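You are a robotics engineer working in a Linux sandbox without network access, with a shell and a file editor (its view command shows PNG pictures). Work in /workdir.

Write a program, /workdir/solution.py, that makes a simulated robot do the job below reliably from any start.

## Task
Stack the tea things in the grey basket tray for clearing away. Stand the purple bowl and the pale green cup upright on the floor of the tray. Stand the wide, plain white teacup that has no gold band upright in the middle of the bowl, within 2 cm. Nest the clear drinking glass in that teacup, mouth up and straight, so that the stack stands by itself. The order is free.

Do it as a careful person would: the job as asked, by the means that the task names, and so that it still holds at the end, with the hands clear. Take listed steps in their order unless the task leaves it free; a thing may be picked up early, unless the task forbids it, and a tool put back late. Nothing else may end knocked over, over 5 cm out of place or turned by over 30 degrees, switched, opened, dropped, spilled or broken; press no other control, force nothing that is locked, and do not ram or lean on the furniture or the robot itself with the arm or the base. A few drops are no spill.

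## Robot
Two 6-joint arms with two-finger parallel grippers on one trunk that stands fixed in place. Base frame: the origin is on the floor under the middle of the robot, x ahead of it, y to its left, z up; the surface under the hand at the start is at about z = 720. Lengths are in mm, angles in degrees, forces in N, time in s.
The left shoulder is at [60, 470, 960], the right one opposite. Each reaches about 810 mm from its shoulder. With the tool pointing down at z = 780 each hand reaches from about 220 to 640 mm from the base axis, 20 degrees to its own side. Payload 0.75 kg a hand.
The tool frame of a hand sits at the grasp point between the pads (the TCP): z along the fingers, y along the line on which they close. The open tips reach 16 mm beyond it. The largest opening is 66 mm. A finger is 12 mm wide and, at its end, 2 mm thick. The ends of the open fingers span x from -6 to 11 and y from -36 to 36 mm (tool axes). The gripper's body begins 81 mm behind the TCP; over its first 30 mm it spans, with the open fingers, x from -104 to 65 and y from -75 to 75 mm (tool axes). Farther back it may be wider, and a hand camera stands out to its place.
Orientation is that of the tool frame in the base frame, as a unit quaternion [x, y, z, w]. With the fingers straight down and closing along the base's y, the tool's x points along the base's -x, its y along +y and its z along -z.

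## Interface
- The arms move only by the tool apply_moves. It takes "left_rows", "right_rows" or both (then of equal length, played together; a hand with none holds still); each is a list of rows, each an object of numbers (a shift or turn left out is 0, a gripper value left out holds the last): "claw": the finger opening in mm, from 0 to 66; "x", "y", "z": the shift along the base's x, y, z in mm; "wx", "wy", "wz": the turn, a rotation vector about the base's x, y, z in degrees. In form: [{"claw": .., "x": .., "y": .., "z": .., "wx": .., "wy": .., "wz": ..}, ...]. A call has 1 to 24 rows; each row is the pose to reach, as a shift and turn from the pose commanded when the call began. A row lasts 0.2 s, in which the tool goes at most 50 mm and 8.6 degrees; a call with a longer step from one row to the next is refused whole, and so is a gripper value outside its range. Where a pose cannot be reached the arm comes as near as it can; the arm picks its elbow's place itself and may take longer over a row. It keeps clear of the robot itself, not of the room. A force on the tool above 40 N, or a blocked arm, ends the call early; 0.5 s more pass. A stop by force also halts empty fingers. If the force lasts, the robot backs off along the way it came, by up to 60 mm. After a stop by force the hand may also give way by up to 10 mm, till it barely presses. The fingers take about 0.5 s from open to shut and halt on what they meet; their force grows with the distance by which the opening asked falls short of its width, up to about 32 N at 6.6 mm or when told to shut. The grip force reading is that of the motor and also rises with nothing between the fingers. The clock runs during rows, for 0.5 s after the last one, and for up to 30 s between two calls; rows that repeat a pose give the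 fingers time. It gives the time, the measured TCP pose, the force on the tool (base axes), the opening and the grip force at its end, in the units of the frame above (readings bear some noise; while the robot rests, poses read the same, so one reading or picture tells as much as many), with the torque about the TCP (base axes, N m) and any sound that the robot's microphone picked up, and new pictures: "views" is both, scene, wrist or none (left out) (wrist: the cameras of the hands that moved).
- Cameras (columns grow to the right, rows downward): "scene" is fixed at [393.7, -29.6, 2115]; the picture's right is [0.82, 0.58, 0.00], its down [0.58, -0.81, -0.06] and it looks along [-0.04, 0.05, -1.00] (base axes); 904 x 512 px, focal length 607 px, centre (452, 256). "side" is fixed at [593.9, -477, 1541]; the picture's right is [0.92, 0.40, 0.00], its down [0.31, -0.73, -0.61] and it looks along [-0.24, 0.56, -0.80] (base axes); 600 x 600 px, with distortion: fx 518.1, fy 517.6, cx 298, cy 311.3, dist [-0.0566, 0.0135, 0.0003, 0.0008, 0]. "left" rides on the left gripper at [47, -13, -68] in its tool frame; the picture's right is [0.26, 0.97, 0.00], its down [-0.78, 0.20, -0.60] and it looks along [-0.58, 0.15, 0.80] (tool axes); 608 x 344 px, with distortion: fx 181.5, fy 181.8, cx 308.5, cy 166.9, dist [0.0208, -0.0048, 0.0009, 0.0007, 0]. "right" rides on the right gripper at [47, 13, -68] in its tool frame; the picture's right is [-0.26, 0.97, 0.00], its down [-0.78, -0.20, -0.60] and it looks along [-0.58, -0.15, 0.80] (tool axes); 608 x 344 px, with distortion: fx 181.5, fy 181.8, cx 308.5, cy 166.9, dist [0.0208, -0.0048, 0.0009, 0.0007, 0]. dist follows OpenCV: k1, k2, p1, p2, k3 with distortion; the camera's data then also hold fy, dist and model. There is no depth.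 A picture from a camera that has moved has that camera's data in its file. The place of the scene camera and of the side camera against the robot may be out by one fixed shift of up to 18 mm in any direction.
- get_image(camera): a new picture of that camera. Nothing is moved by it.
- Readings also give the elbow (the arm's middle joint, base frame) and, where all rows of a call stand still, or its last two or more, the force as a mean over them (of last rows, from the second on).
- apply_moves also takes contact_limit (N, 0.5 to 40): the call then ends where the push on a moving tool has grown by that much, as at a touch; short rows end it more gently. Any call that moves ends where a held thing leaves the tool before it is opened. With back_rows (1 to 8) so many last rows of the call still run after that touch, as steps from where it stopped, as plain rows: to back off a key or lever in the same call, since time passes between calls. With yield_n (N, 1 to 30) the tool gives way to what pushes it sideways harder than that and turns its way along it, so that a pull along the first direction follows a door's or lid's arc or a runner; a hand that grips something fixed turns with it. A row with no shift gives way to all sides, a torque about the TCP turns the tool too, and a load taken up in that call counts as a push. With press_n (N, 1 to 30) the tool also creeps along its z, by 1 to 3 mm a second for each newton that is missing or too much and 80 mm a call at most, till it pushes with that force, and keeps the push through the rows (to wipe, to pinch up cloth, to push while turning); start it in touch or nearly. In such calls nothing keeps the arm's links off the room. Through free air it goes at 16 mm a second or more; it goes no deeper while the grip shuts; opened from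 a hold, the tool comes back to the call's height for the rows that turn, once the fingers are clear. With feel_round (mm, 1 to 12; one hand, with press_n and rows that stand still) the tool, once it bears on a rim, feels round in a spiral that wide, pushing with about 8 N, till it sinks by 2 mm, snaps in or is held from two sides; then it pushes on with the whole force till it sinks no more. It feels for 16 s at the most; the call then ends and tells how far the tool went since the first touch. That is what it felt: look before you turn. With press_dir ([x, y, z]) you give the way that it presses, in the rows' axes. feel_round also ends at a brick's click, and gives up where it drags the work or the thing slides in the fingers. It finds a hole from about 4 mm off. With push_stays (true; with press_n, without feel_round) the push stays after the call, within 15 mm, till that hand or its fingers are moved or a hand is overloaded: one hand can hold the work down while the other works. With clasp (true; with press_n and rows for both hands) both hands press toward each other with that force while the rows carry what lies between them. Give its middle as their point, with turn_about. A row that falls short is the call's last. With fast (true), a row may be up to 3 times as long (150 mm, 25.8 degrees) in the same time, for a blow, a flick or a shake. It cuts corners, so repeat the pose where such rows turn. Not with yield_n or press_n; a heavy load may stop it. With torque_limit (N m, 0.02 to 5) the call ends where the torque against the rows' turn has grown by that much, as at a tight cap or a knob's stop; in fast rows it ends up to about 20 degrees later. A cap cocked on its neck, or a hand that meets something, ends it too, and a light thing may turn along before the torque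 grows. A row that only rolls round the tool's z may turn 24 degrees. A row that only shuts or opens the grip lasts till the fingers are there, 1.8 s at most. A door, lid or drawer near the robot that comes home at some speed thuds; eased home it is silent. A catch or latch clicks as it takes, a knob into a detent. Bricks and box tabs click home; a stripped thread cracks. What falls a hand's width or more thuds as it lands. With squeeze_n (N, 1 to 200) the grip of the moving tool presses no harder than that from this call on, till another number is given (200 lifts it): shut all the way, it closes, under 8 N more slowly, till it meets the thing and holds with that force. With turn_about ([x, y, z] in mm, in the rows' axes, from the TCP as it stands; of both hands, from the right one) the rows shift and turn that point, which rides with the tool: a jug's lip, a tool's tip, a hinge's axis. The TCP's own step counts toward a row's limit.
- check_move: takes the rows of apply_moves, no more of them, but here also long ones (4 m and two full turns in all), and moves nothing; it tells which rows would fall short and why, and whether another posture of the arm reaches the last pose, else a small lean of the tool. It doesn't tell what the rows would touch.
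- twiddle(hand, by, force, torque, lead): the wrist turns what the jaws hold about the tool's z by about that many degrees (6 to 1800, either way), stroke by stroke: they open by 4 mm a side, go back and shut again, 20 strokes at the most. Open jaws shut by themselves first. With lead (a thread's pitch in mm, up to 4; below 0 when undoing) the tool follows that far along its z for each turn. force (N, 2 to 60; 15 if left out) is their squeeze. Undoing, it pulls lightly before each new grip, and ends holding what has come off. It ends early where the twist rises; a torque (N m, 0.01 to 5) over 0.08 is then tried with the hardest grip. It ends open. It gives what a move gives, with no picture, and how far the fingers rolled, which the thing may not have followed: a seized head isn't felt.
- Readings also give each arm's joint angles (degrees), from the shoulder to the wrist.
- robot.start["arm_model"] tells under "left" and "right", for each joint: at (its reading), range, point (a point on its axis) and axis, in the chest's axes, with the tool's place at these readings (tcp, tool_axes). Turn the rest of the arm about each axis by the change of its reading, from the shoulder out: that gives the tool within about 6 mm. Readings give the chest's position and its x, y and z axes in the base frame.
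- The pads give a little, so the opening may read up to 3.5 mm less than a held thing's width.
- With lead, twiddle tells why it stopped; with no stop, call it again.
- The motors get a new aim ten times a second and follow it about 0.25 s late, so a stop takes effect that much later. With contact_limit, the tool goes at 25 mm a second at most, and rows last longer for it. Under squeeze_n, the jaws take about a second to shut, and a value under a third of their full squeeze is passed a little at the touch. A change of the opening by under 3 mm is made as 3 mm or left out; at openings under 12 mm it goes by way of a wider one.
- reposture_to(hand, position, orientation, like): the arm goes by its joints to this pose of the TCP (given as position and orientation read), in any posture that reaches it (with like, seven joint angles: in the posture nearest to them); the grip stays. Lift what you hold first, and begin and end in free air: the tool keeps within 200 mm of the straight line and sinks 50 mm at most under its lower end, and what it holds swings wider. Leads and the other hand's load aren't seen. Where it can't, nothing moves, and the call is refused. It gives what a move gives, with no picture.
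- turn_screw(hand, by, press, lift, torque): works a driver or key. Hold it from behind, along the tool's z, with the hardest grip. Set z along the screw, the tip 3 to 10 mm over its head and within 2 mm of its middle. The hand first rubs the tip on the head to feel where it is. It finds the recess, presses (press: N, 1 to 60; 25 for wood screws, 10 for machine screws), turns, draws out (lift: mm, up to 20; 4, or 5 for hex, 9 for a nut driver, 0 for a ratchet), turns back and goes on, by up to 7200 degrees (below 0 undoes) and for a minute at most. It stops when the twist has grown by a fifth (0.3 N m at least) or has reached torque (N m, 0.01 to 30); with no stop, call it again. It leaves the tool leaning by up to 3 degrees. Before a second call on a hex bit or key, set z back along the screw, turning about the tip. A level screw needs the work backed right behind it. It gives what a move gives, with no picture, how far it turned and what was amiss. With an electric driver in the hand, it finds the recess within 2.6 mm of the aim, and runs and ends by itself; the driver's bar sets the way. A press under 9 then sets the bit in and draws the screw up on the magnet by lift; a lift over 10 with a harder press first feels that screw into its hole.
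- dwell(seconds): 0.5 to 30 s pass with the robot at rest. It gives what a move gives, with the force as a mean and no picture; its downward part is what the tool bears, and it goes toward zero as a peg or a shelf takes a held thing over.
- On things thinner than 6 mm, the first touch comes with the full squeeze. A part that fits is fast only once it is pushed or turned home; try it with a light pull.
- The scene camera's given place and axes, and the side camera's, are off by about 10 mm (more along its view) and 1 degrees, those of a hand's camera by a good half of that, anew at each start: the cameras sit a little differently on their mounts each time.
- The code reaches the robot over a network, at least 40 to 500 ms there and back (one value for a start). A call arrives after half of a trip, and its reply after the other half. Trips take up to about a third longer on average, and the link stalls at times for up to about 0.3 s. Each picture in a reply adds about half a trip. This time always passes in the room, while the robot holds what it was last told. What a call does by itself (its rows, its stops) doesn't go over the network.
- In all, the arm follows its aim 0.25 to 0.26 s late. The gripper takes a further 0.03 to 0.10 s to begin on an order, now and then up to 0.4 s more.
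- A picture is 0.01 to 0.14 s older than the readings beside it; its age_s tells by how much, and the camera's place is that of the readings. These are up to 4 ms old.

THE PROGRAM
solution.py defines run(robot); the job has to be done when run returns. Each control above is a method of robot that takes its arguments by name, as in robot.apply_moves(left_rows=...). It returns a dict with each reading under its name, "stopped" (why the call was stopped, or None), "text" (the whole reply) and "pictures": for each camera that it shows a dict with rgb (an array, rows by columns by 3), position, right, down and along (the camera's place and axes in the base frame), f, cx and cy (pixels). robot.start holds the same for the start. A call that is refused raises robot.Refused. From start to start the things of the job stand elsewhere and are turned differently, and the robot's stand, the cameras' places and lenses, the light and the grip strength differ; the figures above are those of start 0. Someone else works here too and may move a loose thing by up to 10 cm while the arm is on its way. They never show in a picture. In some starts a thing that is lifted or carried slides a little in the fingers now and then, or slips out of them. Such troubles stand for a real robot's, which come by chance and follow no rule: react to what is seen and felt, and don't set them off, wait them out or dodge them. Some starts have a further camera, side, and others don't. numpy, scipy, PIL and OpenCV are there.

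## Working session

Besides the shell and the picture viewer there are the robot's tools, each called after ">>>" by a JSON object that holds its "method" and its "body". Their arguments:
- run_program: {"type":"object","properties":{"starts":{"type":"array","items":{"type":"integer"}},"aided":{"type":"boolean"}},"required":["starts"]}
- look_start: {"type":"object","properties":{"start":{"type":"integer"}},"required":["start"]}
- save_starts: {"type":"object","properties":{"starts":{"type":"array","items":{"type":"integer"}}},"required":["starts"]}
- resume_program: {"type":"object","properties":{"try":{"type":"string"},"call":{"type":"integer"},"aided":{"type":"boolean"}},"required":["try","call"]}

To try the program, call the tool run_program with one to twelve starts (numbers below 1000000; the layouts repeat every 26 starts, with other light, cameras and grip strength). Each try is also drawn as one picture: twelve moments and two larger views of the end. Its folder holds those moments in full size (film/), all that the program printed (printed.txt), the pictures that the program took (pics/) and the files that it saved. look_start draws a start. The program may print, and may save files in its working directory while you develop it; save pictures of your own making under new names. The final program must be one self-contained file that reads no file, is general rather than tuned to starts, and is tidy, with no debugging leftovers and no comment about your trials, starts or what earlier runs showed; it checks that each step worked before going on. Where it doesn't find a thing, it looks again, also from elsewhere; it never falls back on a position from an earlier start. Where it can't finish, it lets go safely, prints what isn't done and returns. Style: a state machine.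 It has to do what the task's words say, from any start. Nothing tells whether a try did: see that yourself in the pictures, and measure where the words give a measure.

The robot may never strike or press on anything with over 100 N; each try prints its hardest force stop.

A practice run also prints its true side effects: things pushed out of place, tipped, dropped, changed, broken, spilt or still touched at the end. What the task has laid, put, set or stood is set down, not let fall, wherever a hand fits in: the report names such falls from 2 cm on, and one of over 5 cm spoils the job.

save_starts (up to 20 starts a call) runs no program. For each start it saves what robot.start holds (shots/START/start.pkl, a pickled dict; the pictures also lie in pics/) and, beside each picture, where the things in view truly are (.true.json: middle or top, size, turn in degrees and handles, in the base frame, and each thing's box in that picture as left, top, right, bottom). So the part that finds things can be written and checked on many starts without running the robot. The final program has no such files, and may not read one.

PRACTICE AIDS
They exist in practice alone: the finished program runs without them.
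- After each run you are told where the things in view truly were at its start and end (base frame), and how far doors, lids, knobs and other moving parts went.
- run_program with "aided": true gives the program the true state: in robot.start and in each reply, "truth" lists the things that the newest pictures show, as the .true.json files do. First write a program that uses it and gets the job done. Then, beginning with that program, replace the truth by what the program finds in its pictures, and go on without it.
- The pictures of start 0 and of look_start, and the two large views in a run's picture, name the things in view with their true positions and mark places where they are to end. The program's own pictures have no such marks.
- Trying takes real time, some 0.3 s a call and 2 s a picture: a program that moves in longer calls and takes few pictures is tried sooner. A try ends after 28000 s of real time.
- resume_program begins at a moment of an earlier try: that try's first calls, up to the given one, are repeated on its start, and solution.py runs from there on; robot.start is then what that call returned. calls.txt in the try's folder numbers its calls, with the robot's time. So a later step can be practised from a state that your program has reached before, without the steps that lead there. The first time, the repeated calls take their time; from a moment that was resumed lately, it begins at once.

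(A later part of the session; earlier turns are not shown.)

```bash
cd /workdir && cat src/p4_scan.py src/p5_arm.py src/p6_world.py
```

```text
# --------------------------------------------------------- table-wide scan

PITCH = 2.5
GRID = np.stack(np.meshgrid(np.arange(150, 860, PITCH), np.arange(-620, 620, PITCH), indexing="ij"), -1)


def plan_edges(view, z):
    """A picture laid flat on the level z: its edges as doubled angles, and where it shows anything."""
    level = np.dstack([GRID, np.full(GRID.shape[:2], z)])
    pixels = view.project(level).astype(np.float32)
    plan = cv2.remap(np.log(view.rgb + 15), pixels, None, cv2.INTER_LINEAR)
    slope = np.gradient(plan, axis=0) + 1j * np.gradient(plan, axis=1)
    field = (slope ** 2).mean(2) / ((np.abs(slope) ** 2).mean(2) + 0.04 ** 2)
    shown = view.shows(pixels) & view.overlooks(level)
    return field * shown, shown


def rim_stencil(shape, yaw):
    """The edges that a vessel's rim should make in such a plan."""
    cells = int((np.linalg.norm(shape.core) + shape.radius) / PITCH) + 3
    steps = np.arange(-cells, cells + 1) * PITCH
    own = (steps[:, None] + 1j * steps) * np.exp(-1j * yaw * RAD)
    spoke = (own.real - np.clip(own.real, -shape.core[0], shape.core[0])
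             + 1j * (own.imag - np.clip(own.imag, -shape.core[1], shape.core[1])))
    weight = np.exp(-0.5 * ((np.abs(spoke) - shape.radius + 1) / 1.8) ** 2)
    return weight / weight.sum() * np.exp(2j * (np.angle(spoke) + yaw * RAD))


def correlate(image, stencil):
    return cv2.filter2D(image.astype(np.float32), -1, stencil, borderType=cv2.BORDER_CONSTANT)


def scan(views, shape, count):
    """The likeliest places of a vessel's rim over the whole table, as (score, pose)."""
    plans = [plan_edges(view, TABLE_Z + shape.height) for view in views]
    yaws = np.arange(0, 180, 3) if shape.core.any() else [0]
    scores = []
    for yaw in yaws:
        stencil = rim_stencil(shape, yaw)
        matches = [correlate(field.real, stencil.real) + correlate(field.imag, stencil.imag)
                   for field, _ in plans]
        seen = correlate(sum(shown for _, shown in plans), np.abs(stencil))
        scores.append(sum(0.3 * match + 0.7 * maximum_filter(match, 3) for match in matches) / (seen + 0.3))
    best, turned = np.max(scores, 0), np.argmax(scores, 0)
    peaks = np.argwhere((best == maximum_filter(best, 13)) & (best > 0.1))
    peaks = sorted(map(tuple, peaks), key=lambda cell: -best[cell])[:count]
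    return [(best[cell], Pose(np.r_[GRID[cell], TABLE_Z], turn(UP * yaws[turned[cell]]))) for cell in peaks]


def scan_fallen(views, shape, centre, others, count):
    """The likeliest poses of a vessel that lies on its side near a point, as (score, pose)."""
    shifts, found = np.array(list(product(range(-150, 151, 6), range(-150, 151, 6), [0])), float), []
    for way in range(0, 360, 12):
        pose = shape.laid(centre, way)
        spine = pose.out(between(UP * 10, UP * (shape.height - 10), 4)) + shifts[:, None]
        scores = np.zeros(len(shifts))
        for other, place in others:
            scores -= np.abs(other.spread(place.into(spine)) - other.radius_at(30)).min(1) < 20
        for view in views:
            edges = outline(view, shape.channel, shape, pose, [])
            some = slice(None, None, len(edges.points) // 30 + 1)
            pixels = view.project(edges.points[some] + shifts[:, None])
            evidence = edge_evidence(view, shape.channel, pixels, edges.normals[some], 2) * view.shows(pixels)
            scores += evidence.sum(1) / (evidence.shape[1] + 3) / len(views)
        found.append((scores.max(), pose.shifted(shifts[np.argmax(scores)])))
    return sorted(found, key=lambda entry: -entry[0])[:count]


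def with_handle(views, shape, pose):
    """A vessel's pose, spun about its axis to where a handle stands out light beside it."""
    options = [pose @ Pose(np.zeros(3), turn(UP * yaw)) for yaw in range(0, 360, 4)]
    points = np.array([option.out(shape.handle_points[1:-1]) for option in options])
    total, count = 0, 8
    for view in views:
        body = np.zeros_like(view.hidden)
        cv2.fillConvexPoly(body, cv2.convexHull(view.project(pose.out(shape.points)).astype(np.int32)), 1)
        pixels = view.project(points)
        aside = unit(np.gradient(pixels, axis=1))[..., ::-1] * [-1, 1] * 12 * view.scale(pose.p)
        rails = np.array([pixels, pixels - aside, pixels + aside])
        free = view.shows(rails).all(0) & (view.sample(cv2.dilate(body, None), pixels) == 0)
        light = view.sample(view.channels["clear"], rails)
        total += (np.clip((light[0] - light[1:].max(0)) / 25, -0.3, 1) * free).sum(1)
        count += free.sum(1)
    return options[np.argmax(total / count - (points[..., 2].min(1) < TABLE_Z - 5))]


# -------------------------------------------------------------------- arms

class Arm:
    """One arm. Its poses are true ones: the readings corrected by what the pictures have shown.

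    A soft joint sags under the weight that it bears and trails by its friction, so commands lead by both.
    SAG and DRAG are in degrees for each mm by which a degree of the joint lifts the tool.
    """

    SAG = np.array([0, 0.17, 0.06, 0, 0, 0])
    DRAG = np.array([0, 0.115, 0, 0, 0, 0])
    FRICTION = np.array([0.18, 0.2, 0.43, 0.13, 0.2, 0.17])
    LONGEST_CALL = 21

    def __init__(self, world, name):
        self.world, self.belief, self.name = world, world.belief, name
        start = world.reply
        chest = Pose(start["chest position"], squared(np.array(start["chest axes"]).T))
        self.chain = Chain(start["arm_model"][name], chest)
        self.rest = Pose([270, 450 * HANDS[name], 1040], DOWN)
        self.trend = np.zeros(6)

    def forget(self):
        self.belief.set(self.name + " joints", 0, [1.2, 0.8, 1, 3, 2.5, 3])
        self.belief.set(self.name + " mount", 0, [5, 5, 4, 0.5, 0.5, 0.3])
        self.forget_play()

    def forget_play(self):
        self.belief.set(self.name + " play", 0, [1, 1, 1, 0.2, 0.2, 0.2])

    def joints(self):
        return np.array(self.world.reply[self.name + "_joint angles"])[self.chain.used]

    def opening(self):
        return self.world.reply[self.name + "_grip_width"]

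    def upward_force(self):
        return self.world.reply[self.name + "_wrist_force"][2]

    def true_pose(self, joints):
        tool, moves = self.chain.forward(joints + self.belief[self.name + " joints"])
        play = self.belief[self.name + " play"]
        return Pose(tool.p + play[:3], turn(play[3:]) @ tool.R), moves

    def pose(self):
        return self.true_pose(self.joints())[0]

    def joints_for(self, pose):
        """The readings at which the tool is truly at the pose, or None."""
        play = self.belief[self.name + " play"]
        joints = self.chain.inverse(Pose(pose.p - play[:3], turn(-play[3:]) @ pose.R))
        return None if joints is None else joints - self.belief[self.name + " joints"]

    def distance(self, points):
        """How far points lie from the shoulder, seen from above."""
        return np.linalg.norm((points - self.chain.shoulder)[..., :2], axis=-1)

    def strain(self, pose):
        """How awkward a pose is: near full stretch, folded tight, the wrist straight or the hand spun far."""
        joints = self.joints_for(pose)
        low, high = self.chain.range.T
        if joints is None or (joints < low + 8).any() or (joints > high - 8).any():
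            return np.inf
        _, _, elbow, _, wrist, spin = joints
        if elbow < 32 or wrist < 15:
            return np.inf
        return (max(0, 60 - elbow, 2 * (elbow - 113), 35 - wrist) / 10) ** 2 + (spin / 130) ** 4

    def legs(self, pose, speed, about):
        """The joints along a move, in eased legs of one call each.

        A point that rides with the tool goes straight, unless that would stretch the arm out on the way.
        """
        now, goal = self.joints(), self.joints_for(pose)
        if goal is None:
            raise Trouble("a pose is out of the %s arm's reach" % self.name)
        here, moves = self.chain.forward(now)
        start, end = here @ Pose(about), self.chain.forward(goal)[0] @ Pose(about)
        change = Pose(end.p - start.p, end.R @ start.R.T).numbers()
        spin = (goal - now)[[0, 5]] @ moves[5, [0, 5]]
        change[5] = spin + wrap(change[5] - spin)
        length = max(np.linalg.norm(change[:3]) / speed, np.linalg.norm(change[3:]) / min(6, speed / 2.5),
                     np.abs(goal - now)[3:5].sum() / 6)
        count = int(1.5 * length / self.LONGEST_CALL) + 1
        eased = np.linspace(0, 1, max(2, int(1.5 * length / count) + 1) + 1)
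        eased -= 0.5 * np.sin(2 * np.pi * eased) / (2 * np.pi)
        shares = np.concatenate([(leg + eased) / count for leg in range(count)])
        steps = [Pose.of(change * share) for share in shares]
        way = [Pose(start.p + step.p, step.R @ start.R) @ Pose(-about) for step in steps]
        track = self.chain.follow(now, way)
        if track[:, 2].min() < min(now[2], goal[2], 50) - 3 or np.abs(track[-1] - goal).max() > 3:
            track = now + np.outer(shares, goal - now)
        return np.split(track, count)

    def command(self, joints):
        """The pose to command for the arm to stand at these readings, given each joint's last way."""
        lift = self.chain.forward(joints)[1][2]
        lead = self.SAG * lift + self.trend * (self.FRICTION + self.DRAG * np.abs(lift))
        return self.chain.forward(joints + lead)[0]

    def move(self, pose, speed=30, claw=None, about=np.zeros(3)):
        """Go to a pose at about speed mm a row. Gives why the arm was stopped, or None."""
        for track in self.legs(pose, speed, about):
            start, steps = self.command(self.joints()), []
            moving = np.ptp(track, axis=0) > 0.12
            for row, joints in enumerate(track):
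                ahead = track[min(row + 3, len(track) - 1)] - joints
                wanted = np.where(moving & (np.abs(ahead) > 0.02), np.sign(ahead), self.trend)
                self.trend += np.clip(wanted - self.trend, -0.7, 0.7) if row else wanted - self.trend
                steps.append(start.error_to(self.command(joints)))
            stopped = self.play(steps + steps[-1:], claw)
            if stopped:
                return stopped
        return None

    def play(self, steps, claw=None):
        rows = [dict(zip(("x", "y", "z", "wx", "wy", "wz"), map(float, step))) for step in steps]
        if claw is not None:
            rows = [dict(row, claw=float(claw)) for row in rows]
        reply = self.world.robot.apply_moves(**{self.name + "_rows": rows})
        self.world.reply = self.world.robot.dwell(seconds=0.5) if reply["stopped"] else reply
        return reply["stopped"]

    def go(self, pose, speed=30, within=np.inf, **options):
        """Move through free air, then take up what the soft joints have left undone."""
        for _ in range(3):
            stopped = self.move(pose, speed, **options)
            if stopped:
                raise Trouble("the %s arm was stopped: %s" % (self.name, stopped))
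            if self.miss(pose) < within:
                break

    def miss(self, pose):
        return np.linalg.norm(self.pose().error_to(pose) * [1, 1, 0.5, 1.5, 1.5, 0.5])

    def grip(self, claw):
        self.play([np.zeros(6)] * 3, claw)

    def withdraw(self, pose, speed):
        """Go to a pose, or as near to it as the arm gets without stretching out."""
        way = self.chain.shoulder - pose.out(self.chain.wrist)
        self.go(pose.shifted(unit(way) * max(0, np.linalg.norm(way) - 0.97 * self.chain.reach)), speed)

    def back_off(self, distance):
        self.withdraw(self.pose() @ Pose(-UP * distance), 8)

    def rise(self):
        if self.pose().p[2] < CLEAR_Z - 10:
            self.withdraw(self.pose().at_height(CLEAR_Z), 20)

    def parked(self):
        return np.linalg.norm(self.pose().p - self.rest.p) < 60

    def park(self):
        if not self.parked():
            self.rise()
            self.go(self.rest)

    def lookout(self, point, height, spin=0, pitch=0):
        """A pose from which the hand's camera has a point in clear view from that far above."""
        way = bearing(point - self.chain.shoulder)
        axes = turn(UP * (way + spin * HANDS[self.name])) @ turn([0, pitch, 0]) @ DOWN
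        gaze = axes @ [-0.33, 0, 0.94]
        pose = Pose(point + gaze * height / gaze[2] - axes @ HAND_CAMERA, axes)
        shifts = [heading(way) * distance for distance in np.arange(-200, 201, 20)]
        return min((pose.shifted(shift) for shift in shifts),
                   key=lambda option: self.strain(option) + (np.linalg.norm(option.p - pose.p) / 55) ** 2)


# ------------------------------------------------------------------- world

STANDING = np.array([0.3, 0.3, 0.3, 0.1, 0.1, 0.3])
STAND_CORNER = np.array([175.0, 850.0])
REACH = 690.0


class World:
    """Where the cameras, the hands and the things are, kept up to date from pictures.

    homes: where each thing stood when it was first taken up. last_held: where the hand last had it.
    mistaken: where things were sought in vain. tried: where the fingers have set out to take a thing.
    """

    def __init__(self, robot):
        self.robot, self.reply, self.belief = robot, robot.start, Belief()
        self.fixed = [name for name in ("scene", "side") if name in robot.start["pictures"]]
        self.arms = {name: Arm(self, name) for name in HANDS}
        self.known, self.grey = set(), {}
        self.homes, self.last_held, self.mistaken, self.tried = {}, {}, [], []
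        self.forget()

    def forget(self):
        self.known.clear()
        self.grey.clear()
        for name in self.fixed:
            self.belief.set(name, 0, [10, 10, 14, 0.8, 0.8, 0.8])
        for name in SHAPES:
            self.belief.set(name, 0, STANDING)
        for arm in self.arms.values():
            arm.forget()

    def pose(self, name):
        return Pose.of(self.belief[name])

    def put(self, name, pose, sigma=0):
        self.belief.set(name, pose.numbers(), np.maximum(STANDING, sigma))
        self.known.add(name)

    def loosen(self, name, distance):
        self.belief.loosen(name, np.array([1, 1, 0, 0, 0, 0.2]) * distance)

    def put_loosely(self, name, pose, centre, errors):
        """Take a pose that may be out by the columns of errors: shifts, and turns about a centre."""
        self.put(name, pose)
        self.belief.loosen(name, np.linalg.solve(pose.rates(), lever_arm(pose.p - centre) @ errors))

    def put_found(self, name, pose):
        """Take a pose that a search has given.

        A thing that has been handled may have come to lean, and a fallen one may lie on its handle.
        """
        if fallen(pose):
            prop = 4 if SHAPES[name].handle else 0.5
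            self.put_loosely(name, pose, SHAPES[name].middle(pose), np.diag([6, 6, prop, 2 * prop, 2 * prop, 8]))
        else:
            self.put(name, pose, [4, 4, 2, 5, 5, 0] if name in self.last_held else [3, 3, 0, 0, 0, 1.5])

    def others(self, *names):
        return [(SHAPES[other], self.pose(other)) for other in sorted(self.known - set(names))]

    def inside(self, point, name):
        shape = SHAPES[name]
        return name in self.known and shape.spread(self.pose(name).into(point)) < shape.radius

    def view(self, camera):
        picture = self.robot.get_image(camera=camera)["pictures"][camera]
        if camera not in self.arms:
            view = View(camera, picture)
            view.place(self.belief)
            return view
        self.arms[camera].forget_play()
        view = HandView(self.arms[camera], picture)
        view.place(self.belief)
        view.hide_fingers(5)
        return view

    def edges(self, view, name):
        """A thing's outline; over the pale tray a pale cup may be lighter or darker than its ground."""
        shape, pose = SHAPES[name], self.pose(name)
        channel = "clear" if shape.handle and self.inside(pose.p, "tray") else shape.channel
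        return outline(view, channel, shape, pose, self.others(name))

    def refine(self, views, names, camera_free=True):
        """Fit the named things, and with them the cameras, to pictures. Gives a Sighting for each pair."""
        def models():
            parts = {}
            for view, name in product(views, names):
                camera, pose, edges = view.place(self.belief), self.pose(name), self.edges(view, name)
                flow = -edges.flow(view.pose.p) @ camera * camera_free
                telling = [1, 1, 1, 1, 1, SHAPES[name].core.any()]
                flow[..., self.belief.slot[name]] = edges.flow(pose.p) @ pose.rates() * telling
                parts[view, name] = edges, flow
            return parts

        return fit(self.belief, models)

    def observe(self, view, names):
        """Refine, leaving out each thing that does not lie on the edges. Gives the things confirmed."""
        names = [name for name in names if name in self.known]
        while names:
            saved = self.belief.save()
            sightings = self.refine([view], names)
            margins = {name: sighting.support - SHAPES[name].least_support
                       for (_, name), sighting in sightings.items() if sighting.count}
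            if min(margins.values(), default=0) >= 0:
                return {name for name in names if sightings[view, name].good(0)}
            self.belief.restore(saved)
            view.place(self.belief)
            names.remove(min(margins, key=margins.get))
        return set()

    def fit_fingers(self, view):
        """Find the hand camera's mount from where it sees its own open fingers."""
        def models():
            camera, parts = view.place(self.belief), {}
            mount = self.belief.slot[view.name + " mount"]
            for side in (-1, 1):
                corners = view.finger_points(FINGER_TIP[::side], side)
                edges = Edges(view, "dark", corners[:-1], corners[1:])
                flow = np.zeros((len(edges.points), 2, len(self.belief.mean)))
                flow[..., mount] = -edges.flow(view.pose.p) @ camera[:, mount]
                parts[side] = edges, flow
            return parts

        saved = self.belief.save()
        view.hidden[:] = 0
        found = all(sighting.good(0.35) for sighting in fit(self.belief, models, noise=3).values())
        if not found:
            self.belief.restore(saved)
        view.place(self.belief)
        view.hide_fingers(5)
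        return found

    def fit_held(self, view, name, held):
        """A thing's pose in the tool frame, and whether the picture bears it out.

        It is the last known one, unless the picture shows that the thing has slid.
        """
        best = view.tool @ held
        self.put(name, best)
        support = Sighting(self.edges(view, name)).support
        slips = np.kron(np.eye(2), view.tool.R) * [3, 1, 4, 2, 6, 4]
        for slide in (0, 8, 16, 24):
            wanted = max(0.4, support) + 0.06 + slide / 150
            if wanted < 1:
                self.put_loosely(name, view.tool @ held.shifted(UP * slide), view.tool.p, slips)
                sighting = self.refine([view], [name], camera_free=False)[view, name]
                if sighting.good(wanted):
                    best, support = self.pose(name), sighting.support
        self.put(name, best)
        return view.tool.inverse() @ best, support > 0.3

    def note_grey(self, view):
        """Take the tray's floor as this camera's grey."""
        floor = np.vstack([SHAPES["tray"].ring(-inset, 3) for inset in (10, 40, 70)])
        colours = view.colours(self.pose("tray").out(floor))
        if len(colours) > 50:
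            self.grey.setdefault(view.name, np.median(colours[len(colours) // 2:], 0))

    def mismatch(self, name, pose, views):
        """How far the colours at a place are from those of the named thing."""
        shape, features = SHAPES[name], []
        mouth, surround = (np.vstack([shape.ring(shape.radius * share, shape.height, 40) for share in shares])
                           for shares in (np.linspace(0.6, 0.97, 6), (1.3, 1.6)))
        for view in views:
            within, without = view.colours(pose.out(mouth)), view.colours(pose.out(surround))
            within = within[within.max(1) < np.log(250)]
            if view.name in self.grey and len(within) > 80 and len(without) > 20:
                colour = np.median(within[len(within) // 2:], 0)
                red, green, blue = colour - self.grey[view.name]
                features.append([colour.mean() - np.median(without.mean(1)),
                                 green - (red + blue) / 2, blue - green])
        if shape.looks is None or not features or shape.clear and fallen(pose):
            return 0.0
        feature = np.median(features, 0)
        return np.abs(feature - np.clip(feature, *np.transpose(shape.looks))) @ [0.8, 8, 2]

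    def misgiving(self, name, pose, views):
        """What speaks against a thing's being at a place.

        That is its colours, having been sought there in vain, and being far from where the hand had it.
        """
        in_vain = sum(np.linalg.norm(pose.p - place) < 15 for place in self.mistaken)
        way = np.linalg.norm(pose.p - self.last_held[name]) if name in self.last_held else 0
        return self.mismatch(name, pose, views) + 0.1 * in_vain + max(0, way - 200) / 500

    def rest(self, name, pose):
        """A pose found by its rim, stood on whatever is under it; None if another thing is there."""
        shape, z = SHAPES[name], TABLE_Z
        for other, place in self.others(name):
            if shape.core.any() or shape.radius > other.radius + other.core[0] + 5:
                continue
            spread = other.spread(place.into(pose.p))
            if other.seat and spread < other.radius - 0.8 * shape.rings[-1, 0]:
                z = max(z, place.p[2] + other.seat)
            elif spread < other.radius + 0.6 * shape.radius:
                return None
        return pose.at_height(z)

    def try_guess(self, name, guess, views):
        """Fit a thing from a guess and keep nothing of it; gives how well it is borne out, and its pose."""
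        saved, known = self.belief.save(), set(self.known)
        self.put_found(name, guess)
        views = [view for view in views if view.overlooks(guess.p)]
        sightings = self.refine(views, [name]).values()
        pose, self.known = self.pose(name), known
        self.belief.restore(saved)
        for view in views:
            view.place(self.belief)
        weights = np.minimum([sighting.count for sighting in sightings], 50)
        support = weights @ [sighting.support for sighting in sightings] / max(weights.sum() + 3, 28)
        return support - self.misgiving(name, pose, views) - 0.05 * fallen(guess), pose

    def guesses(self, name, views):
        """Where a thing may be: upright anywhere within reach, or, once handled, as last seen or fallen."""
        shape, ranked = SHAPES[name], []
        for score, pose in scan(views, shape, 10):
            pose = self.rest(name, pose)
            if pose is not None and min(arm.distance(pose.p) for arm in self.arms.values()) < REACH:
                ranked.append((score - self.misgiving(name, pose, views), pose))
        ranked.sort(key=lambda entry: -entry[0])
        yield from (pose for score, pose in ranked[:3] if score > 0.2)
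        if name in self.last_held:
            last = self.pose(name)
            stood = self.rest(name, last)
            if stood is not None and last.p[2] < stood.p[2] + 8:
                yield last
            if shape.lying:
                yield from (pose for _, pose in scan_fallen(views, shape, last.p, self.others(name), 5))

    def locate(self, name, views):
        """Search pictures for a thing. Where it is not found, all stays as it was."""
        shape, best = SHAPES[name], None
        wanted = shape.least_support + 0.05
        for guess in self.guesses(name, views):
            support, pose = self.try_guess(name, guess, views)
            if support > wanted:
                wanted, best = support, pose
            if wanted > shape.least_support + 0.3:
                break
        if best is not None:
            self.put_found(name, with_handle(views, shape, best) if shape.handle else best)
        return best is not None

    def room(self, points, *skipped):
        """The least gap between points and the table, the robot's stand or any vessel but the skipped ones."""
        gaps = [shape.gap(pose.into(points)) for shape, pose in self.others(*skipped)]
        return min(gaps + [points[:, 2].min() - TABLE_Z, (points[:, ::2] - STAND_CORNER).max(1).min()])
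```

```bash
cd /workdir && cat src/p7_plan.py src/p8_job.py
```

```text
# ---------------------------------------------------------------- planning

BASES = {"bowl": "tray", "cup": "tray", "teacup": "bowl", "glass": "teacup"}
CLAW_TO_TAKE = {"bowl": 40, "cup": 28, "teacup": 30, "glass": 30}
CLAW_TO_LEAVE = {"bowl": 32, "cup": 24, "teacup": 16, "glass": 30}
CLAW_WIDE = 66
OFF_CENTRE = {"teacup": 16, "glass": 9}
ANGLES = range(0, 360, 15)
# Ways to pinch a wall, as pitch, share of the full depth and cost: a slanted finger cannot go as deep.
PINCHES = [(0, 1, 0), (0, 0.4, 6)] + [(side * pitch, share, pitch / 7) for pitch, share
                                      in ((10, 0.7), (20, 0.4), (32, 0.35), (45, 0.35)) for side in (-1, 1)]


def in_place(world, name):
    """Whether a thing stands upright where the task wants it."""
    base = BASES[name]
    if not {name, base} <= world.known:
        return False
    pose = world.pose(name)
    foot = world.pose(base).into(pose.p)
    if pose.tilt() > 6 or abs(foot[2] - SHAPES[base].seat) > 6:
        return False
    if base != "tray":
        return np.linalg.norm(foot[:2]) < OFF_CENTRE[name]
    return world.inside(pose.p, "tray") and not (name == "cup" and world.inside(pose.p, "bowl"))


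def ready(world, base):
    """Whether things may be stood in a base."""
    return base in world.known and (base == "tray" or in_place(world, base) and ready(world, BASES[base]))


def tightness(gap, wanted=12):
    return np.where(gap < 0.5, np.inf, 14 * np.maximum(0, 1 - gap / wanted) ** 2)


def tray_spots(world):
    """The places, in the tray's frame, where bowl and cup have the most room within easy reach.

    Both arms have to reach the bowl; the cup needs only the arm that is nearest to it.
    """
    tray, frame, arms = SHAPES["tray"], world.pose("tray"), list(world.arms.values())
    grid = np.array(list(product(range(-84, 85, 6), range(-126, 127, 6), [tray.seat])), float)
    spots, costs = {}, {}
    for name, scale in (("bowl", 55), ("cup", 72)):
        if name == "cup" and name in world.known:
            arms = [min(arms, key=lambda arm: arm.distance(world.pose("cup").p))]
        reach = np.max([arm.distance(frame.out(grid)) for arm in arms], 0)
        walls = tray.core + tray.rings[-1, 0] - 2 - np.abs(grid[:, :2]) - SHAPES[name].radius_at(30)
        spots[name], costs[name] = grid, (np.maximum(0, reach - 500) / scale) ** 4 + tightness(walls, 28).sum(1)
        if in_place(world, name):
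            spots[name], costs[name] = frame.into(world.pose(name).p)[None], np.zeros(1)
    gaps = cdist(spots["bowl"], spots["cup"]) - SHAPES["bowl"].radius - SHAPES["cup"].radius
    total = costs["bowl"][:, None] + costs["cup"] + tightness(gaps, 32)
    bowl, cup = np.unravel_index(np.argmin(total), total.shape)
    return {"bowl": spots["bowl"][bowl], "cup": spots["cup"][cup]}


def spot_for(world, name, base):
    """Where a thing's foot belongs, in its base's frame; without a base, that is where it first stood."""
    if base is None:
        return world.homes[name]
    return tray_spots(world)[name] if base == "tray" else UP * SHAPES[base].seat


def goal_pose(world, base, spot, yaw, grip):
    """Where a thing is to stand; in the bowl it goes a little off the middle, for its handle and the finger."""
    goal = Pose(spot if base is None else world.pose(base).out(spot), turn(UP * yaw))
    return goal @ Pose([-6.5, -5 * unit(grip.p[:2])[1], 0]) if base == "bowl" else goal


def above(tool):
    """The pose from which the hand comes down to a thing."""
    return tool.at_height(max(CLEAR_Z + 10, tool.p[2] + 90))


def hand_cost(world, arm, name, tool, claw):
    """What speaks against a pose of the hand at a thing, and against the way down to it.

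    The hand has to slant down steeply enough for the wrist to stay off the table.
    """
    if tool.R[2, 2] > -0.55:
        return np.inf
    strain = 0.0
    for pose in (above(tool), tool @ Pose(-UP * 65), tool):
        strain += arm.strain(pose) / 3
        if strain == np.inf:
            return strain
    hand = tool.out(hand_points(claw))
    return strain + tightness(min(world.room(hand - tool.R[:, 2] * back, name) for back in (0, 25)))


def plan_placing(world, arm, name, base, spot, grip):
    """The cost and the yaw of the best way to set down a thing that is held by this grip."""
    start, options = arm.joints_for(world.pose(name) @ grip), []
    for yaw in ANGLES:
        goal = goal_pose(world, base, spot, yaw, grip)
        cost = hand_cost(world, arm, name, goal @ grip, CLAW_TO_LEAVE[name])
        if cost < np.inf and SHAPES[name].handle and base != "bowl":
            cost += tightness(world.room(goal.out(SHAPES[name].handle_points), name) - 5)
        if cost < np.inf and start is not None:
            cost += abs(arm.joints_for(goal @ grip)[5] - start[5]) / 100
        options.append((cost, yaw))
    return min(options)


def claw_to_take(world, name):
    """In the tray there is less room to open the fingers."""
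    return (CLAW_TO_LEAVE if world.inside(world.pose(name).p, "tray") else CLAW_TO_TAKE)[name]


def taking_cost(world, arm, name, grip):
    """What speaks against a grip on a thing as it stands, such as having been tried there before."""
    pose, claw = world.pose(name), claw_to_take(world, name)
    tool = pose @ grip
    tries = sum(np.linalg.norm(tool.p - place) < 25 for place in world.tried)
    cost = hand_cost(world, arm, name, tool, claw) + 3 * tries
    if cost < np.inf and fallen(pose):
        cost += arm.strain(above(pose.upright() @ grip)) / 3
    return cost + tightness(SHAPES[name].gap(grip.out(hand_points(claw)), wall=False), 20)


def plan_taking(world, name, base, spot):
    """The cost, the arm and the grip of the best way to take a thing up and set it down at its spot.

    A hand's camera looks to one side, so one of the two ways round (flip) shows more of the thing.
    """
    least, best = np.inf, (None, None)
    for (pitch, share, cost), arm, flip in product(PINCHES, world.arms.values(), (-1, 1)):
        extra = cost + arm.distance(world.pose(name).p) / 100 + 1.5 * (flip == HANDS[arm.name])
        if extra + 1 >= least:
            continue
        grips = [SHAPES[name].grip(azimuth, flip, pitch, share) for azimuth in ANGLES]
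        costs = [extra + taking_cost(world, arm, name, grip) for grip in grips]
        for index in np.argsort(costs)[::2]:
            if costs[index] + 1 < least:
                total = costs[index] + plan_placing(world, arm, name, base, spot, grips[index])[0]
                if total < least:
                    least, best = total, (arm, grips[index])
    return (least, *best)


def plan_turning(world, name):
    """The cost, the arm, the grip and the goal of the best way to turn a lying thing so that it can be stood up.

    For that it has to lie across the arm's way, with its mouth to the arm's own side.
    """
    shape, pose, home, options = SHAPES[name], world.pose(name), world.homes[name], []
    for arm, flip, pitch, aside in product(world.arms.values(), (-1, 1), (-35, -20, 0, 20, 35), (25, 50)):
        way = bearing(home - arm.chain.shoulder) + 100 * HANDS[arm.name]
        laid = shape.laid(home + heading(way) * aside, way)
        taking, laying = shape.across(pose, flip, pitch), shape.across(laid, flip, pitch)
        cost = 15 + (aside + abs(pitch)) / 20 - flip
        cost += sum(hand_cost(world, arm, name, tool, CLAW_WIDE) for tool in (taking, laying))
        cost += tightness(world.room(laid.out(shape.points) + UP * 20, name), 20)
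        grip = pose.inverse() @ taking
        options.append((cost, arm, grip, laying @ grip.inverse()))
    return min(options, key=lambda option: option[0])


def carry_height(world, name, start, end):
    """How high a thing's foot has to be to pass over all that is near the straight way."""
    way, sweep = between(start, end, 20), max(SHAPES[name].radius, SHAPES[name].handle) + 25
    tops = [pose.p[2] + shape.height for shape, pose in world.others(name)
            if shape.spread(pose.into(way)).min() < max(shape.radius, shape.handle) + sweep]
    return max(tops + [TABLE_Z + 40]) + 30


# ------------------------------------------------------- the state machine

class Job:
    """Each state is a method that does one step, checks it and gives the next state.

    name is the thing in work and base what it is being taken to, or None for its place on the table.
    held is its pose in the tool frame for as long as it is in the fingers.
    laid is its goal if it is only being turned round on its side, else None.
    A thing that has slipped out of them is taken up and set down anew, wherever it has landed.
    """

    ATTEMPTS = 10
    TROUBLES = 30
    LOOKOUTS = ((340, 0, 0), (230, -35, 10), (260, 110, 25), (280, 55, 10), (300, -60, 20), (250, 0, -10))
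    CLOSE_LOOKOUTS = ((280, 45, 15), (280, -45, -5))

    def __init__(self, robot):
        self.robot, self.world = robot, World(robot)
        self.attempts, self.setbacks, self.views = dict.fromkeys(BASES, 0), 0, []
        self.name = self.base = self.arm = self.grip = self.held = self.spot = self.yaw = self.laid = None
        self.calibrated, self.slipped = False, set()

    def run(self):
        state, troubles = self.survey, 0
        while state is not None:
            try:
                state = state()
            except (Trouble, self.robot.Refused) as trouble:
                print("%s: %s" % (state.__name__, trouble))
                troubles += 1
                if troubles < self.TROUBLES or self.held is not None:
                    state = self.recover
                else:
                    state = None if state == self.give_up else self.give_up
        for name, base in BASES.items():
            if not (in_place(self.world, name) and ready(self.world, base)):
                print("Not done: the %s does not stand in the %s." % (SHAPES[name].label, SHAPES[base].label))
            elif name in self.slipped:
                print("Not done: the %s fell into its place and was not set down." % SHAPES[name].label)

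    # Looking

    def standing(self):
        return [name for name in SHAPES if self.held is None or name != self.name]

    def look(self):
        """A picture from the working hand; gives the things that it confirms."""
        world = self.world
        view = world.view(self.arm.name)
        self.views = [view]
        if self.held is not None:
            world.put(self.name, view.tool @ self.held)
        seen = world.observe(view, [name for name in self.standing()
                                    if np.linalg.norm((world.pose(name).p - view.tool.p)[:2]) < 330])
        if self.held is not None:
            self.held, confirmed = world.fit_held(view, self.name, self.held)
            if confirmed:
                seen.add(self.name)
        return seen

    def look_at(self, name):
        self.world.loosen(name, 3)
        if name not in self.look():
            self.world.mistaken.append(self.world.pose(name).p)
            self.world.known.discard(name)
            raise Trouble("the %s is not where it was" % SHAPES[name].label)

    def look_from(self, arm, point, *place):
        arm.go(arm.lookout(point, *place), claw=52)
        return self.world.view(arm.name)

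    def overview(self):
        """Confirm the standing things in the fixed cameras, and search for those that are not there."""
        world, seen = self.world, set()
        for camera in world.fixed:
            view = world.view(camera)
            confirmed = world.observe(view, self.standing())
            if "tray" in confirmed:
                world.note_grey(view)
            self.views.append(view)
            seen |= confirmed
        for view in self.views:
            view.place(world.belief)
        placed = {name for name in BASES if in_place(world, name)}
        for name in self.standing():
            if name not in seen and (name not in placed or BASES[name] not in placed | seen):
                world.locate(name, self.views)
                placed.discard(name)
        self.views = []

    def hunt(self, name):
        """Look for a thing from the hands, all over the table."""
        for (x, y), arm in product(((400, 260), (400, 0), (560, 200), (330, 420)), self.world.arms.values()):
            view = self.look_from(arm, np.array([x, y * HANDS[arm.name], TABLE_Z]), 360, 0, 15)
            self.world.observe(view, SHAPES)
            arm.park()
            if self.world.locate(name, [view]):
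                return True
        return False

    # Holding

    def gripping(self):
        least, most = (45, 63) if self.laid else (1, 9)
        return least < self.arm.opening() < most

    def open_up(self):
        self.arm.grip(CLAW_WIDE if self.laid else CLAW_TO_LEAVE[self.name])

    def hanging(self):
        return self.arm.pose() @ self.held

    def let_go(self):
        """Note that the thing is out of the hand, somewhere about there."""
        self.world.put(self.name, self.hanging())
        self.world.known.discard(self.name)
        self.world.last_held[self.name], self.held = self.hanging().p, None

    def goal(self):
        return self.laid or goal_pose(self.world, self.base, self.spot, self.yaw, self.grip)

    def bring(self, pose, speed, within=np.inf):
        """Move the held thing to a pose."""
        self.arm.go(pose @ self.held.inverse(), speed, within, about=self.held.p)
        if not self.gripping():
            raise Trouble("the %s has left the fingers" % SHAPES[self.name].label)

    def bring_over(self):
        """Settle on a goal, and carry the held thing to above it, upright and clear of all else."""
        self.spot = spot_for(self.world, self.name, self.base)
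        cost, self.yaw = plan_placing(self.world, self.arm, self.name, self.base, self.spot, self.held.inverse())
        if cost == np.inf:
            raise Trouble("there is no way to set the %s down" % SHAPES[self.name].label)
        start, goal = self.hanging().upright(), self.goal()
        middle = (start.p + goal.p) / 2
        first, second = (carry_height(self.world, self.name, end, middle) for end in (start.p, goal.p))
        if start.p[2] < first - 5:
            self.bring(start.at_height(first), 14)
            self.look()
        spins = [self.arm.joints_for(pose @ self.held.inverse()) for pose in (start, goal)]
        if first != second and all(joints is not None for joints in spins):
            halfway = self.arm.true_pose(np.mean(spins, 0))[0] @ self.held
            self.bring(Pose(middle, halfway.upright().R).at_height(max(first, second)), 18)
            first = second
        self.bring(goal.at_height(max(first, second)), 18)

    def bears(self, pose, force=-np.inf):
        """Ease the held thing down to a pose; whether it has come to bear on something before, with that force."""
        stopped = self.arm.move(pose @ self.held.inverse(), 4)
        return bool(stopped) or self.hanging().p[2] > pose.p[2] + 3 and self.arm.upward_force() > force

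    # States

    def survey(self):
        """Clear the view and find the tray."""
        world = self.world
        world.forget()
        for arm in world.arms.values():
            arm.park()
        if not any(world.locate("tray", [world.view(camera)]) for camera in world.fixed) and not self.hunt("tray"):
            return None
        world.loosen("tray", 20)
        return self.calibrate

    def calibrate(self):
        """Look at the tray from each hand in several postures, to learn how its readings are out."""
        world, self.views = self.world, []
        for arm in world.arms.values():
            views = []
            for place in self.LOOKOUTS:
                if len(views) < 4:
                    view = self.look_from(arm, world.pose("tray").p, *place)
                    world.fit_fingers(view)
                    if world.observe(view, ["tray"]):
                        world.note_grey(view)
                        views.append(view)
            arm.park()
            if len(views) < 3:
                raise Trouble("the %s hand's camera does not make out the tray" % arm.name)
            self.views += views
        self.calibrated = True
        return self.choose

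    def choose(self):
        """See how all stands, and pick the next thing whose base is ready."""
        world = self.world
        for arm in world.arms.values():
            arm.park()
        self.overview()
        for name, base in BASES.items():
            if in_place(world, name) and name not in self.slipped or self.attempts[name] >= self.ATTEMPTS:
                continue
            if base == "tray" or ready(world, base):
                self.name, self.base, self.setbacks = name, base, 0
                self.attempts[name] += 1
                return self.plan if {name, base} <= world.known else self.seek
        return None

    def seek(self):
        """Look from elsewhere for a thing that the fixed cameras do not show."""
        missing = self.name if self.base in self.world.known else self.base
        if not self.hunt(missing):
            self.attempts[self.name] += 4
            raise Trouble("the %s is nowhere to be seen" % SHAPES[missing].label)
        return self.plan if self.name in self.world.known else self.choose

    def plan(self):
        """Pick the arm and the grip. A fallen thing is first stood up on the table, and turned round for that."""
        world, name, shape = self.world, self.name, SHAPES[self.name]
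        if fallen(world.pose(name)):
            self.base = None
        options = [(*plan_taking(world, name, self.base, spot_for(world, name, self.base)), None)]
        if fallen(world.pose(name)) and shape.waist:
            options.append(plan_turning(world, name))
        cost, self.arm, self.grip, self.laid = min(options, key=lambda option: option[0])
        if cost == np.inf:
            raise Trouble("no grip on the %s will do" % shape.label)
        return self.approach

    def approach(self):
        """Bring the open fingers near the thing, under the eye of the hand's camera."""
        world, name = self.world, self.name
        world.tried.append(world.pose(name).out(self.grip.p))
        self.arm.go(above(world.pose(name) @ self.grip), claw=CLAW_WIDE if self.laid else claw_to_take(world, name))
        self.look_at(name)
        for back in (65, 38):
            self.arm.go(world.pose(name) @ self.grip @ Pose(-UP * back), 20, within=4)
            self.look_at(name)
        return self.take

    def take(self):
        world, name, arm = self.world, self.name, self.arm
        arm.go(world.pose(name) @ self.grip, 8)
        self.look_at(name)
        world.homes.setdefault(name, world.pose(name).p)
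        if arm.miss(world.pose(name) @ self.grip) > 2.5:
            arm.go(world.pose(name) @ self.grip, 8, within=2.5)
        arm.grip(0)
        self.held = self.grip.inverse()
        if not self.gripping():
            raise Trouble("the fingers have missed the %s" % SHAPES[name].label)
        return self.lift

    def lift(self):
        self.bring(self.hanging().shifted(UP * 25), 7)
        if self.laid:
            return self.turn_round
        return self.carry if self.name in self.look() else self.let_down

    def turn_round(self):
        for pose in (self.hanging(), self.laid):
            self.bring(pose.at_height(CLEAR_Z - 30), 14)
        self.bring(self.laid.shifted(UP * 12), 10, within=2.5)
        return self.set_down

    def carry(self):
        self.bring_over()
        if self.base is not None:
            self.look_at(self.base)
        return self.lower

    def lower(self):
        for height in (SHAPES[self.base or "tray"].height + 8, 35, 12):
            self.bring(self.goal().shifted(UP * height), 10, within=2.5)
            self.look()
        if self.arm.miss(self.goal().shifted(UP * 12) @ self.held.inverse()) > 3:
            self.bring(self.goal().shifted(UP * 12), 8, within=2.5)
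        return self.set_down

    def set_down(self):
        goal, label = self.goal(), SHAPES[self.name].label
        if not any(self.bears(goal.shifted(-UP * depth)) for depth in (5, 10, 15, 20)):
            raise Trouble("nothing bears the %s" % label)
        if not self.gripping():
            raise Trouble("the %s has left the fingers" % label)
        if self.hanging().p[2] > goal.p[2] + 7:
            raise Trouble("the %s rests on something" % label)
        return self.release

    def release(self):
        pose = Pose(self.hanging().p, self.goal().R).at_height(self.goal().p[2])
        self.open_up()
        if self.gripping():
            raise Trouble("the fingers have not opened")
        self.let_go()
        self.slipped.discard(self.name)
        if self.laid:
            self.world.put_found(self.name, pose)
        elif self.base == "teacup":
            self.world.put(self.name, pose, [2, 2, 1.5, 3, 3, 0])
        else:
            self.world.put(self.name, pose, [3, 3, 1, 0.5, 0.5, 0])
        self.arm.back_off(45)
        return self.check

    def check(self):
        self.look_at(self.name)
        if self.base is None and SHAPES[self.name].handle:
            self.world.known.discard(self.name)
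        if self.base is not None and not in_place(self.world, self.name):
            raise Trouble("the %s does not stand as it should" % SHAPES[self.name].label)
        return self.choose

    def recover(self):
        """After a failed step, try on with a thing that is still held; else get the hand clear."""
        if not self.calibrated:
            return self.survey
        if self.held is not None and self.gripping():
            self.setbacks += 1
            return self.let_down if self.laid or self.setbacks >= 5 else self.regroup
        if self.held is not None:
            self.let_go()
            self.slipped.add(self.name)
        if self.arm is None or self.arm.parked():
            return self.choose
        self.arm.back_off(45)
        return self.choose if self.name in self.world.known else self.retrace

    def retrace(self):
        """Look closely round where a thing was last seen: it may have been moved, or have fallen."""
        world, self.views = self.world, []
        point = world.pose(self.name).at_height(TABLE_Z).p
        self.arm.rise()
        for place in self.CLOSE_LOOKOUTS:
            self.views.append(self.look_from(self.arm, point, *place))
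            world.observe(self.views[-1], SHAPES)
        return self.choose

    def regroup(self):
        """Stand back with the held thing and find its base again; failing that, put the thing back."""
        base, self.base = self.base, None
        self.look()
        self.bring_over()
        self.look()
        self.overview()
        if self.setbacks < 3 and ready(self.world, base):
            self.base = base
        return self.carry

    def let_down(self):
        """Lower a thing that cannot be carried on, till it pushes harder than friction would, and let go."""
        here = self.hanging()
        try:
            any(self.bears(here.at_height(z), force=9) for z in np.arange(here.p[2] - 5, TABLE_Z - 30, -5))
        finally:
            self.let_go()
            self.open_up()
        return self.recover

    def give_up(self):
        for arm in self.world.arms.values():
            arm.park()
        return None


def run(robot):
    Job(robot).run()
```

```bash
cd /workdir && ls runs/028_start3/pics | sed -n '45,110p' | grep png | tr '\n' ' '; cat snap.py; cat k1.py; cat mont.py; cat devtools.py
```

```text
057_left.png 059_left.png 062_left.png 065_left.png 068_left.png 072_left.png 074_left.png 076_left.png 079_left.png 084_left.png 089_scene.png 090_side.png 092_right.png 095_right.png 097_right.png 099_right.png 103_right.png 105_right.png 109_right.png 111_right.png 114_right.png 117_right.png 121_right.png 126_scene.png 127_side.png 129_left.png 132_left.png 134_left.png 136_left.png 139_left.png 142_left.png 145_left.png 147_left.png import pickle,glob,numpy as np,cv2
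import lib as S
from lib import *
from mont import mont
np.set_printoptions(precision=1,suppress=True,linewidth=200,formatter={'float':lambda x:'%5.1f'%x})
class R:
    def __init__(s,log): s.log=log; s.start=log[0][2]
    def get_image(s,camera): return s.log[s.i][2]
def snaps(pat,pick=lambda s:True):
    for d in sorted(glob.glob(('/workdir/runs/%s*'%pat if pat[-1]!='/' else '/workdir/runs/'+pat[:-1]))):
        log=pickle.load(open(d+'/log.pkl','rb')); r=R(log); w=World(r)
        for s in pickle.load(open(d+'/snaps.pkl','rb')):
            if not pick(s): continue
            for k,sl in s['slot'].items(): assert w.belief.slot[k]==sl,k
            w.belief.restore((s['mean'],s['cov'])); w.known=set(s['known']); w.grey=dict(s['grey']); w.homes=dict(s.get('homes',{})); r.i=s['i']; w.last_held=dict(s.get('last_held',{}))
            w.reply=[l[2] for l in log[:s['i']+1] if isinstance(l[2],dict) and 'left_joint angles' in l[2]][-1]
            s['run']=d.split('/')[-1]; s['rgb']=log[s['i']][2]['pictures'][s['camera']]['rgb']
            for k in ('held','grip'):
                if s[k] is not None: s[k]=Pose(*s[k])
            yield s,w,w.view(s['camera'])
def truepose(s,k):
    o=s['truth'][k]; return Pose(np.r_[o['centre'][:2],o['foot_top_z'][0]]-{'teacup':12.5,'cup':14.5}.get(k,0)*heading(o['yaw']),turn(UP*o['yaw']))
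def draw(s,sets,sc=2,crop=None):
    im=((s['rgb'][...,::-1]/255.)**.7*255).astype(np.uint8); im=cv2.resize(im,None,fx=sc,fy=sc,interpolation=cv2.INTER_CUBIC)
    for px,c in sets:
        for u,v in px: cv2.circle(im,(int((u+.5)*sc),int((v+.5)*sc)),1,c,-1)
    if crop is not None:
        u,v,w,h=crop; im=cv2.getRectSubPix(im,(int(w*sc),int(h*sc)),(float(u*sc),float(v*sc)))
    return im
from snap import *
import time,sys
def data():
    for run in ['026_start%d'%s for s in (45,2,3,4,5)]+['019_start29']:
        t=open('runs/%s/trace.txt'%run).read().split('\n'); i0=[int(l.split()[0]) for l in t if 'STAGED' in l][0]
        V=[]
        for s,w,v in snaps(run+'/',lambda s:s['i']>i0 and (run[:3]!='019' or s['i']<160)): V.append((s,v))
        for _,v in V: v.place(w.belief)
        yield run,w,V
if __name__=='__main__':
  ims=[]
  for run,w,V in data():
    name='glass'; w.known.discard(name); w.last_held[name]=w.pose(name).p
    T=np.array(V[-1][0]['truth'][name]['centre'])
    allv=[v for _,v in V]; base=allv[:2]+allv[-2:]
    for vs in (base,base[:3],base[2:3]):
        t=time.process_time(); print(run,len(vs),T)
        for g in w.guesses(name,vs):
            sup,p=w.try_guess(name,g,vs); print('   ',g.out(UP*54)-T,g.lean()[:2],'%.2f'%sup,p.out(UP*54)-T,p.lean()[:2],'mis %.2f'%w.misgiving(name,p,vs))
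        print('%.0fs'%(time.process_time()-t))
import sys, cv2, numpy as np
def mont(files, out, cols, scale=1.0, labels=None):
    ims=[cv2.imread(f) if isinstance(f,str) else f for f in files]
    ims=[cv2.resize(i,None,fx=scale,fy=scale,interpolation=cv2.INTER_AREA if scale<1 else cv2.INTER_CUBIC) if scale!=1 else i.copy() for i in ims]
    h=max(i.shape[0] for i in ims); w=max(i.shape[1] for i in ims)
    rows=(len(ims)+cols-1)//cols
    M=np.zeros((rows*h,cols*w,3),np.uint8)
    for k,i in enumerate(ims):
        if labels: cv2.putText(i,str(labels[k]),(4,16),0,0.5,(0,255,255),1)
        M[k//cols*h:k//cols*h+i.shape[0],k%cols*w:k%cols*w+i.shape[1]]=i
    cv2.imwrite(out,M)


# ---- dev
import pickle, time
np.set_printoptions(precision=1, suppress=True, linewidth=200)
TRACE=[]; OVER=[]; REC=[None]
def tr(*a): TRACE.append('%3d '%(len(REC[0].log)-1)+' '.join(str(x) for x in a))
class Rec:
    def __init__(s, robot):
        s.r=robot; s.start=robot.start; s.Refused=robot.Refused; s.log=[('start',{},robot.start)]; s.truth={}; s.note(robot.start); REC[0]=s
    def note(s,r):
        for o in r.get('truth') or []:
            k={'purple plastic bowl':'bowl','teacup':'teacup','gold-banded cup':'cup','drinking glass':'glass','grey basket tray':'tray'}.get(o['name'])
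            if k and 'centre' in o and not (k=='cup' and o['centre'][0]>680): s.truth[k]=o
    def __getattr__(s,name):
        f=getattr(s.r,name)
        def call(**kw):
            try: r=f(**kw)
            except s.Refused as e: s.log.append((name,kw,str(e))); raise
            s.log.append((name,kw,{k:v for k,v in r.items() if k!='arm_model'})); s.note(r); return r
        return call
    def t(s,k):
        o=s.truth.get(k)
        if not o: return ''
        p=np.r_[o['centre'][:2],o['foot_top_z'][0]]-{'teacup':12.5,'cup':14.5}.get(k,0)*heading(o['yaw'])
        return 'TRUE %s tilt %s yaw %s'%(p,o['tilt'],o['yaw'])
def hook(cls,name,after):
    f=getattr(cls,name)
    def g(s,*a,**k):
        r=f(s,*a,**k); after(s,r,*a,**k); return r
    g.__name__=name; setattr(cls,name,g)
def on_move(s,r,pose,speed=32,*a,**k):
    tr('  move',s.name,pose.p,'v',speed,'err',pose.error_to(s.pose()),'F',np.array(s.world.reply[s.name+'_wrist_force']),'w',s.opening(),'elb %.0f j6 %.0f'%(s.joints()[2],s.joints()[5]),('STOP '+r) if r else '')
hook(Arm,'move',on_move)
_fit=fit
def fit(belief,models,**k):
    r=_fit(belief,models,**k); m=models()
    if m:
        v=next(iter(m.values()))[0].view; pts=[]
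        for n,(e,_) in m.items():
            if e.view is not v: continue
            o,st=e.find(3); pts.append(np.c_[e.pixels,(np.abs(o)<1.3)&(st>3)])
        OVER.append((v.index,v.name,np.vstack(pts).astype(np.float32)))
        tr('  fit#%d'%(len(OVER)-1),v.name,' '.join('%s %d/%.2f'%(n[1] if isinstance(n,tuple) else n,x.count,x.support) for n,x in r.items()))
    return r
SNAPS=[]; JOB=[None]; STATE=['']
def on_view(s,r,camera):
    r.index=len(REC[0].log)-1; j=JOB[0]
    SNAPS.append(dict(i=r.index,camera=camera,state=STATE[0],name=j.name,mean=s.belief.mean.copy(),cov=s.belief.cov.copy(),slot=dict(s.belief.slot),known=set(s.known),
        grey=dict(s.grey),homes=dict(s.homes),last_held=dict(s.last_held),held=None if j.held is None else (j.held.p,j.held.R),grip=None if j.grip is None else (j.grip.p,j.grip.R),truth=dict(REC[0].truth)))
hook(World,'view',on_view)
hook(World,'locate',lambda s,r,name,views: tr(' locate',name,len(views),r,s.belief[name],REC[0].t(name)))
hook(World,'try_guess',lambda s,r,name,guess,views: tr('  guess',name,guess.numbers(),'-> %.2f'%r[0],r[1].numbers()))
hook(World,'fit_held',lambda s,r,view,name,held: tr(' held',name,(held.inverse()@r[0]).numbers(),s.belief[name],REC[0].t(name)))
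hook(Job,'look_at',lambda s,r,name: tr(' at',name,s.world.belief[name],REC[0].t(name)))
def state(name):
    f=getattr(Job,name)
    def g(s):
        STATE[0]=name; tr('==',name,s.name,'cpu %.0f'%time.process_time())
        try: r=f(s)
        except Exception as e: tr('!! TROUBLE',name,e); raise
        if name=='plan': tr(' grip',s.arm.name,s.grip.p,'laid' if s.laid else '','pitch %.0f'%(np.arcsin(s.grip.R[2,0])/RAD))
        if name=='calibrate': tr([(s.world.belief[h+' joints'],s.world.belief[h+' mount']) for h in HANDS])
        if name in('release','take','set_down'): tr(' w',s.arm.opening(),REC[0].t(s.name))
        return r
    g.__name__=name; setattr(Job,name,g)
for n in 'survey calibrate choose plan turn_round approach take lift carry lower set_down release check recover retrace seek regroup let_down give_up'.split():
    if hasattr(Job,n): state(n)
def run(robot):
    robot=Rec(robot)
    JOB[0]=Job(robot)
    try: JOB[0].run()
    finally:
        open('trace.txt','w').write('\n'.join(TRACE)+'\n'); pickle.dump(SNAPS,open('snaps.pkl','wb')); pickle.dump(OVER,open('over.pkl','wb')); pickle.dump(robot.log,open('log.pkl','wb'))
```

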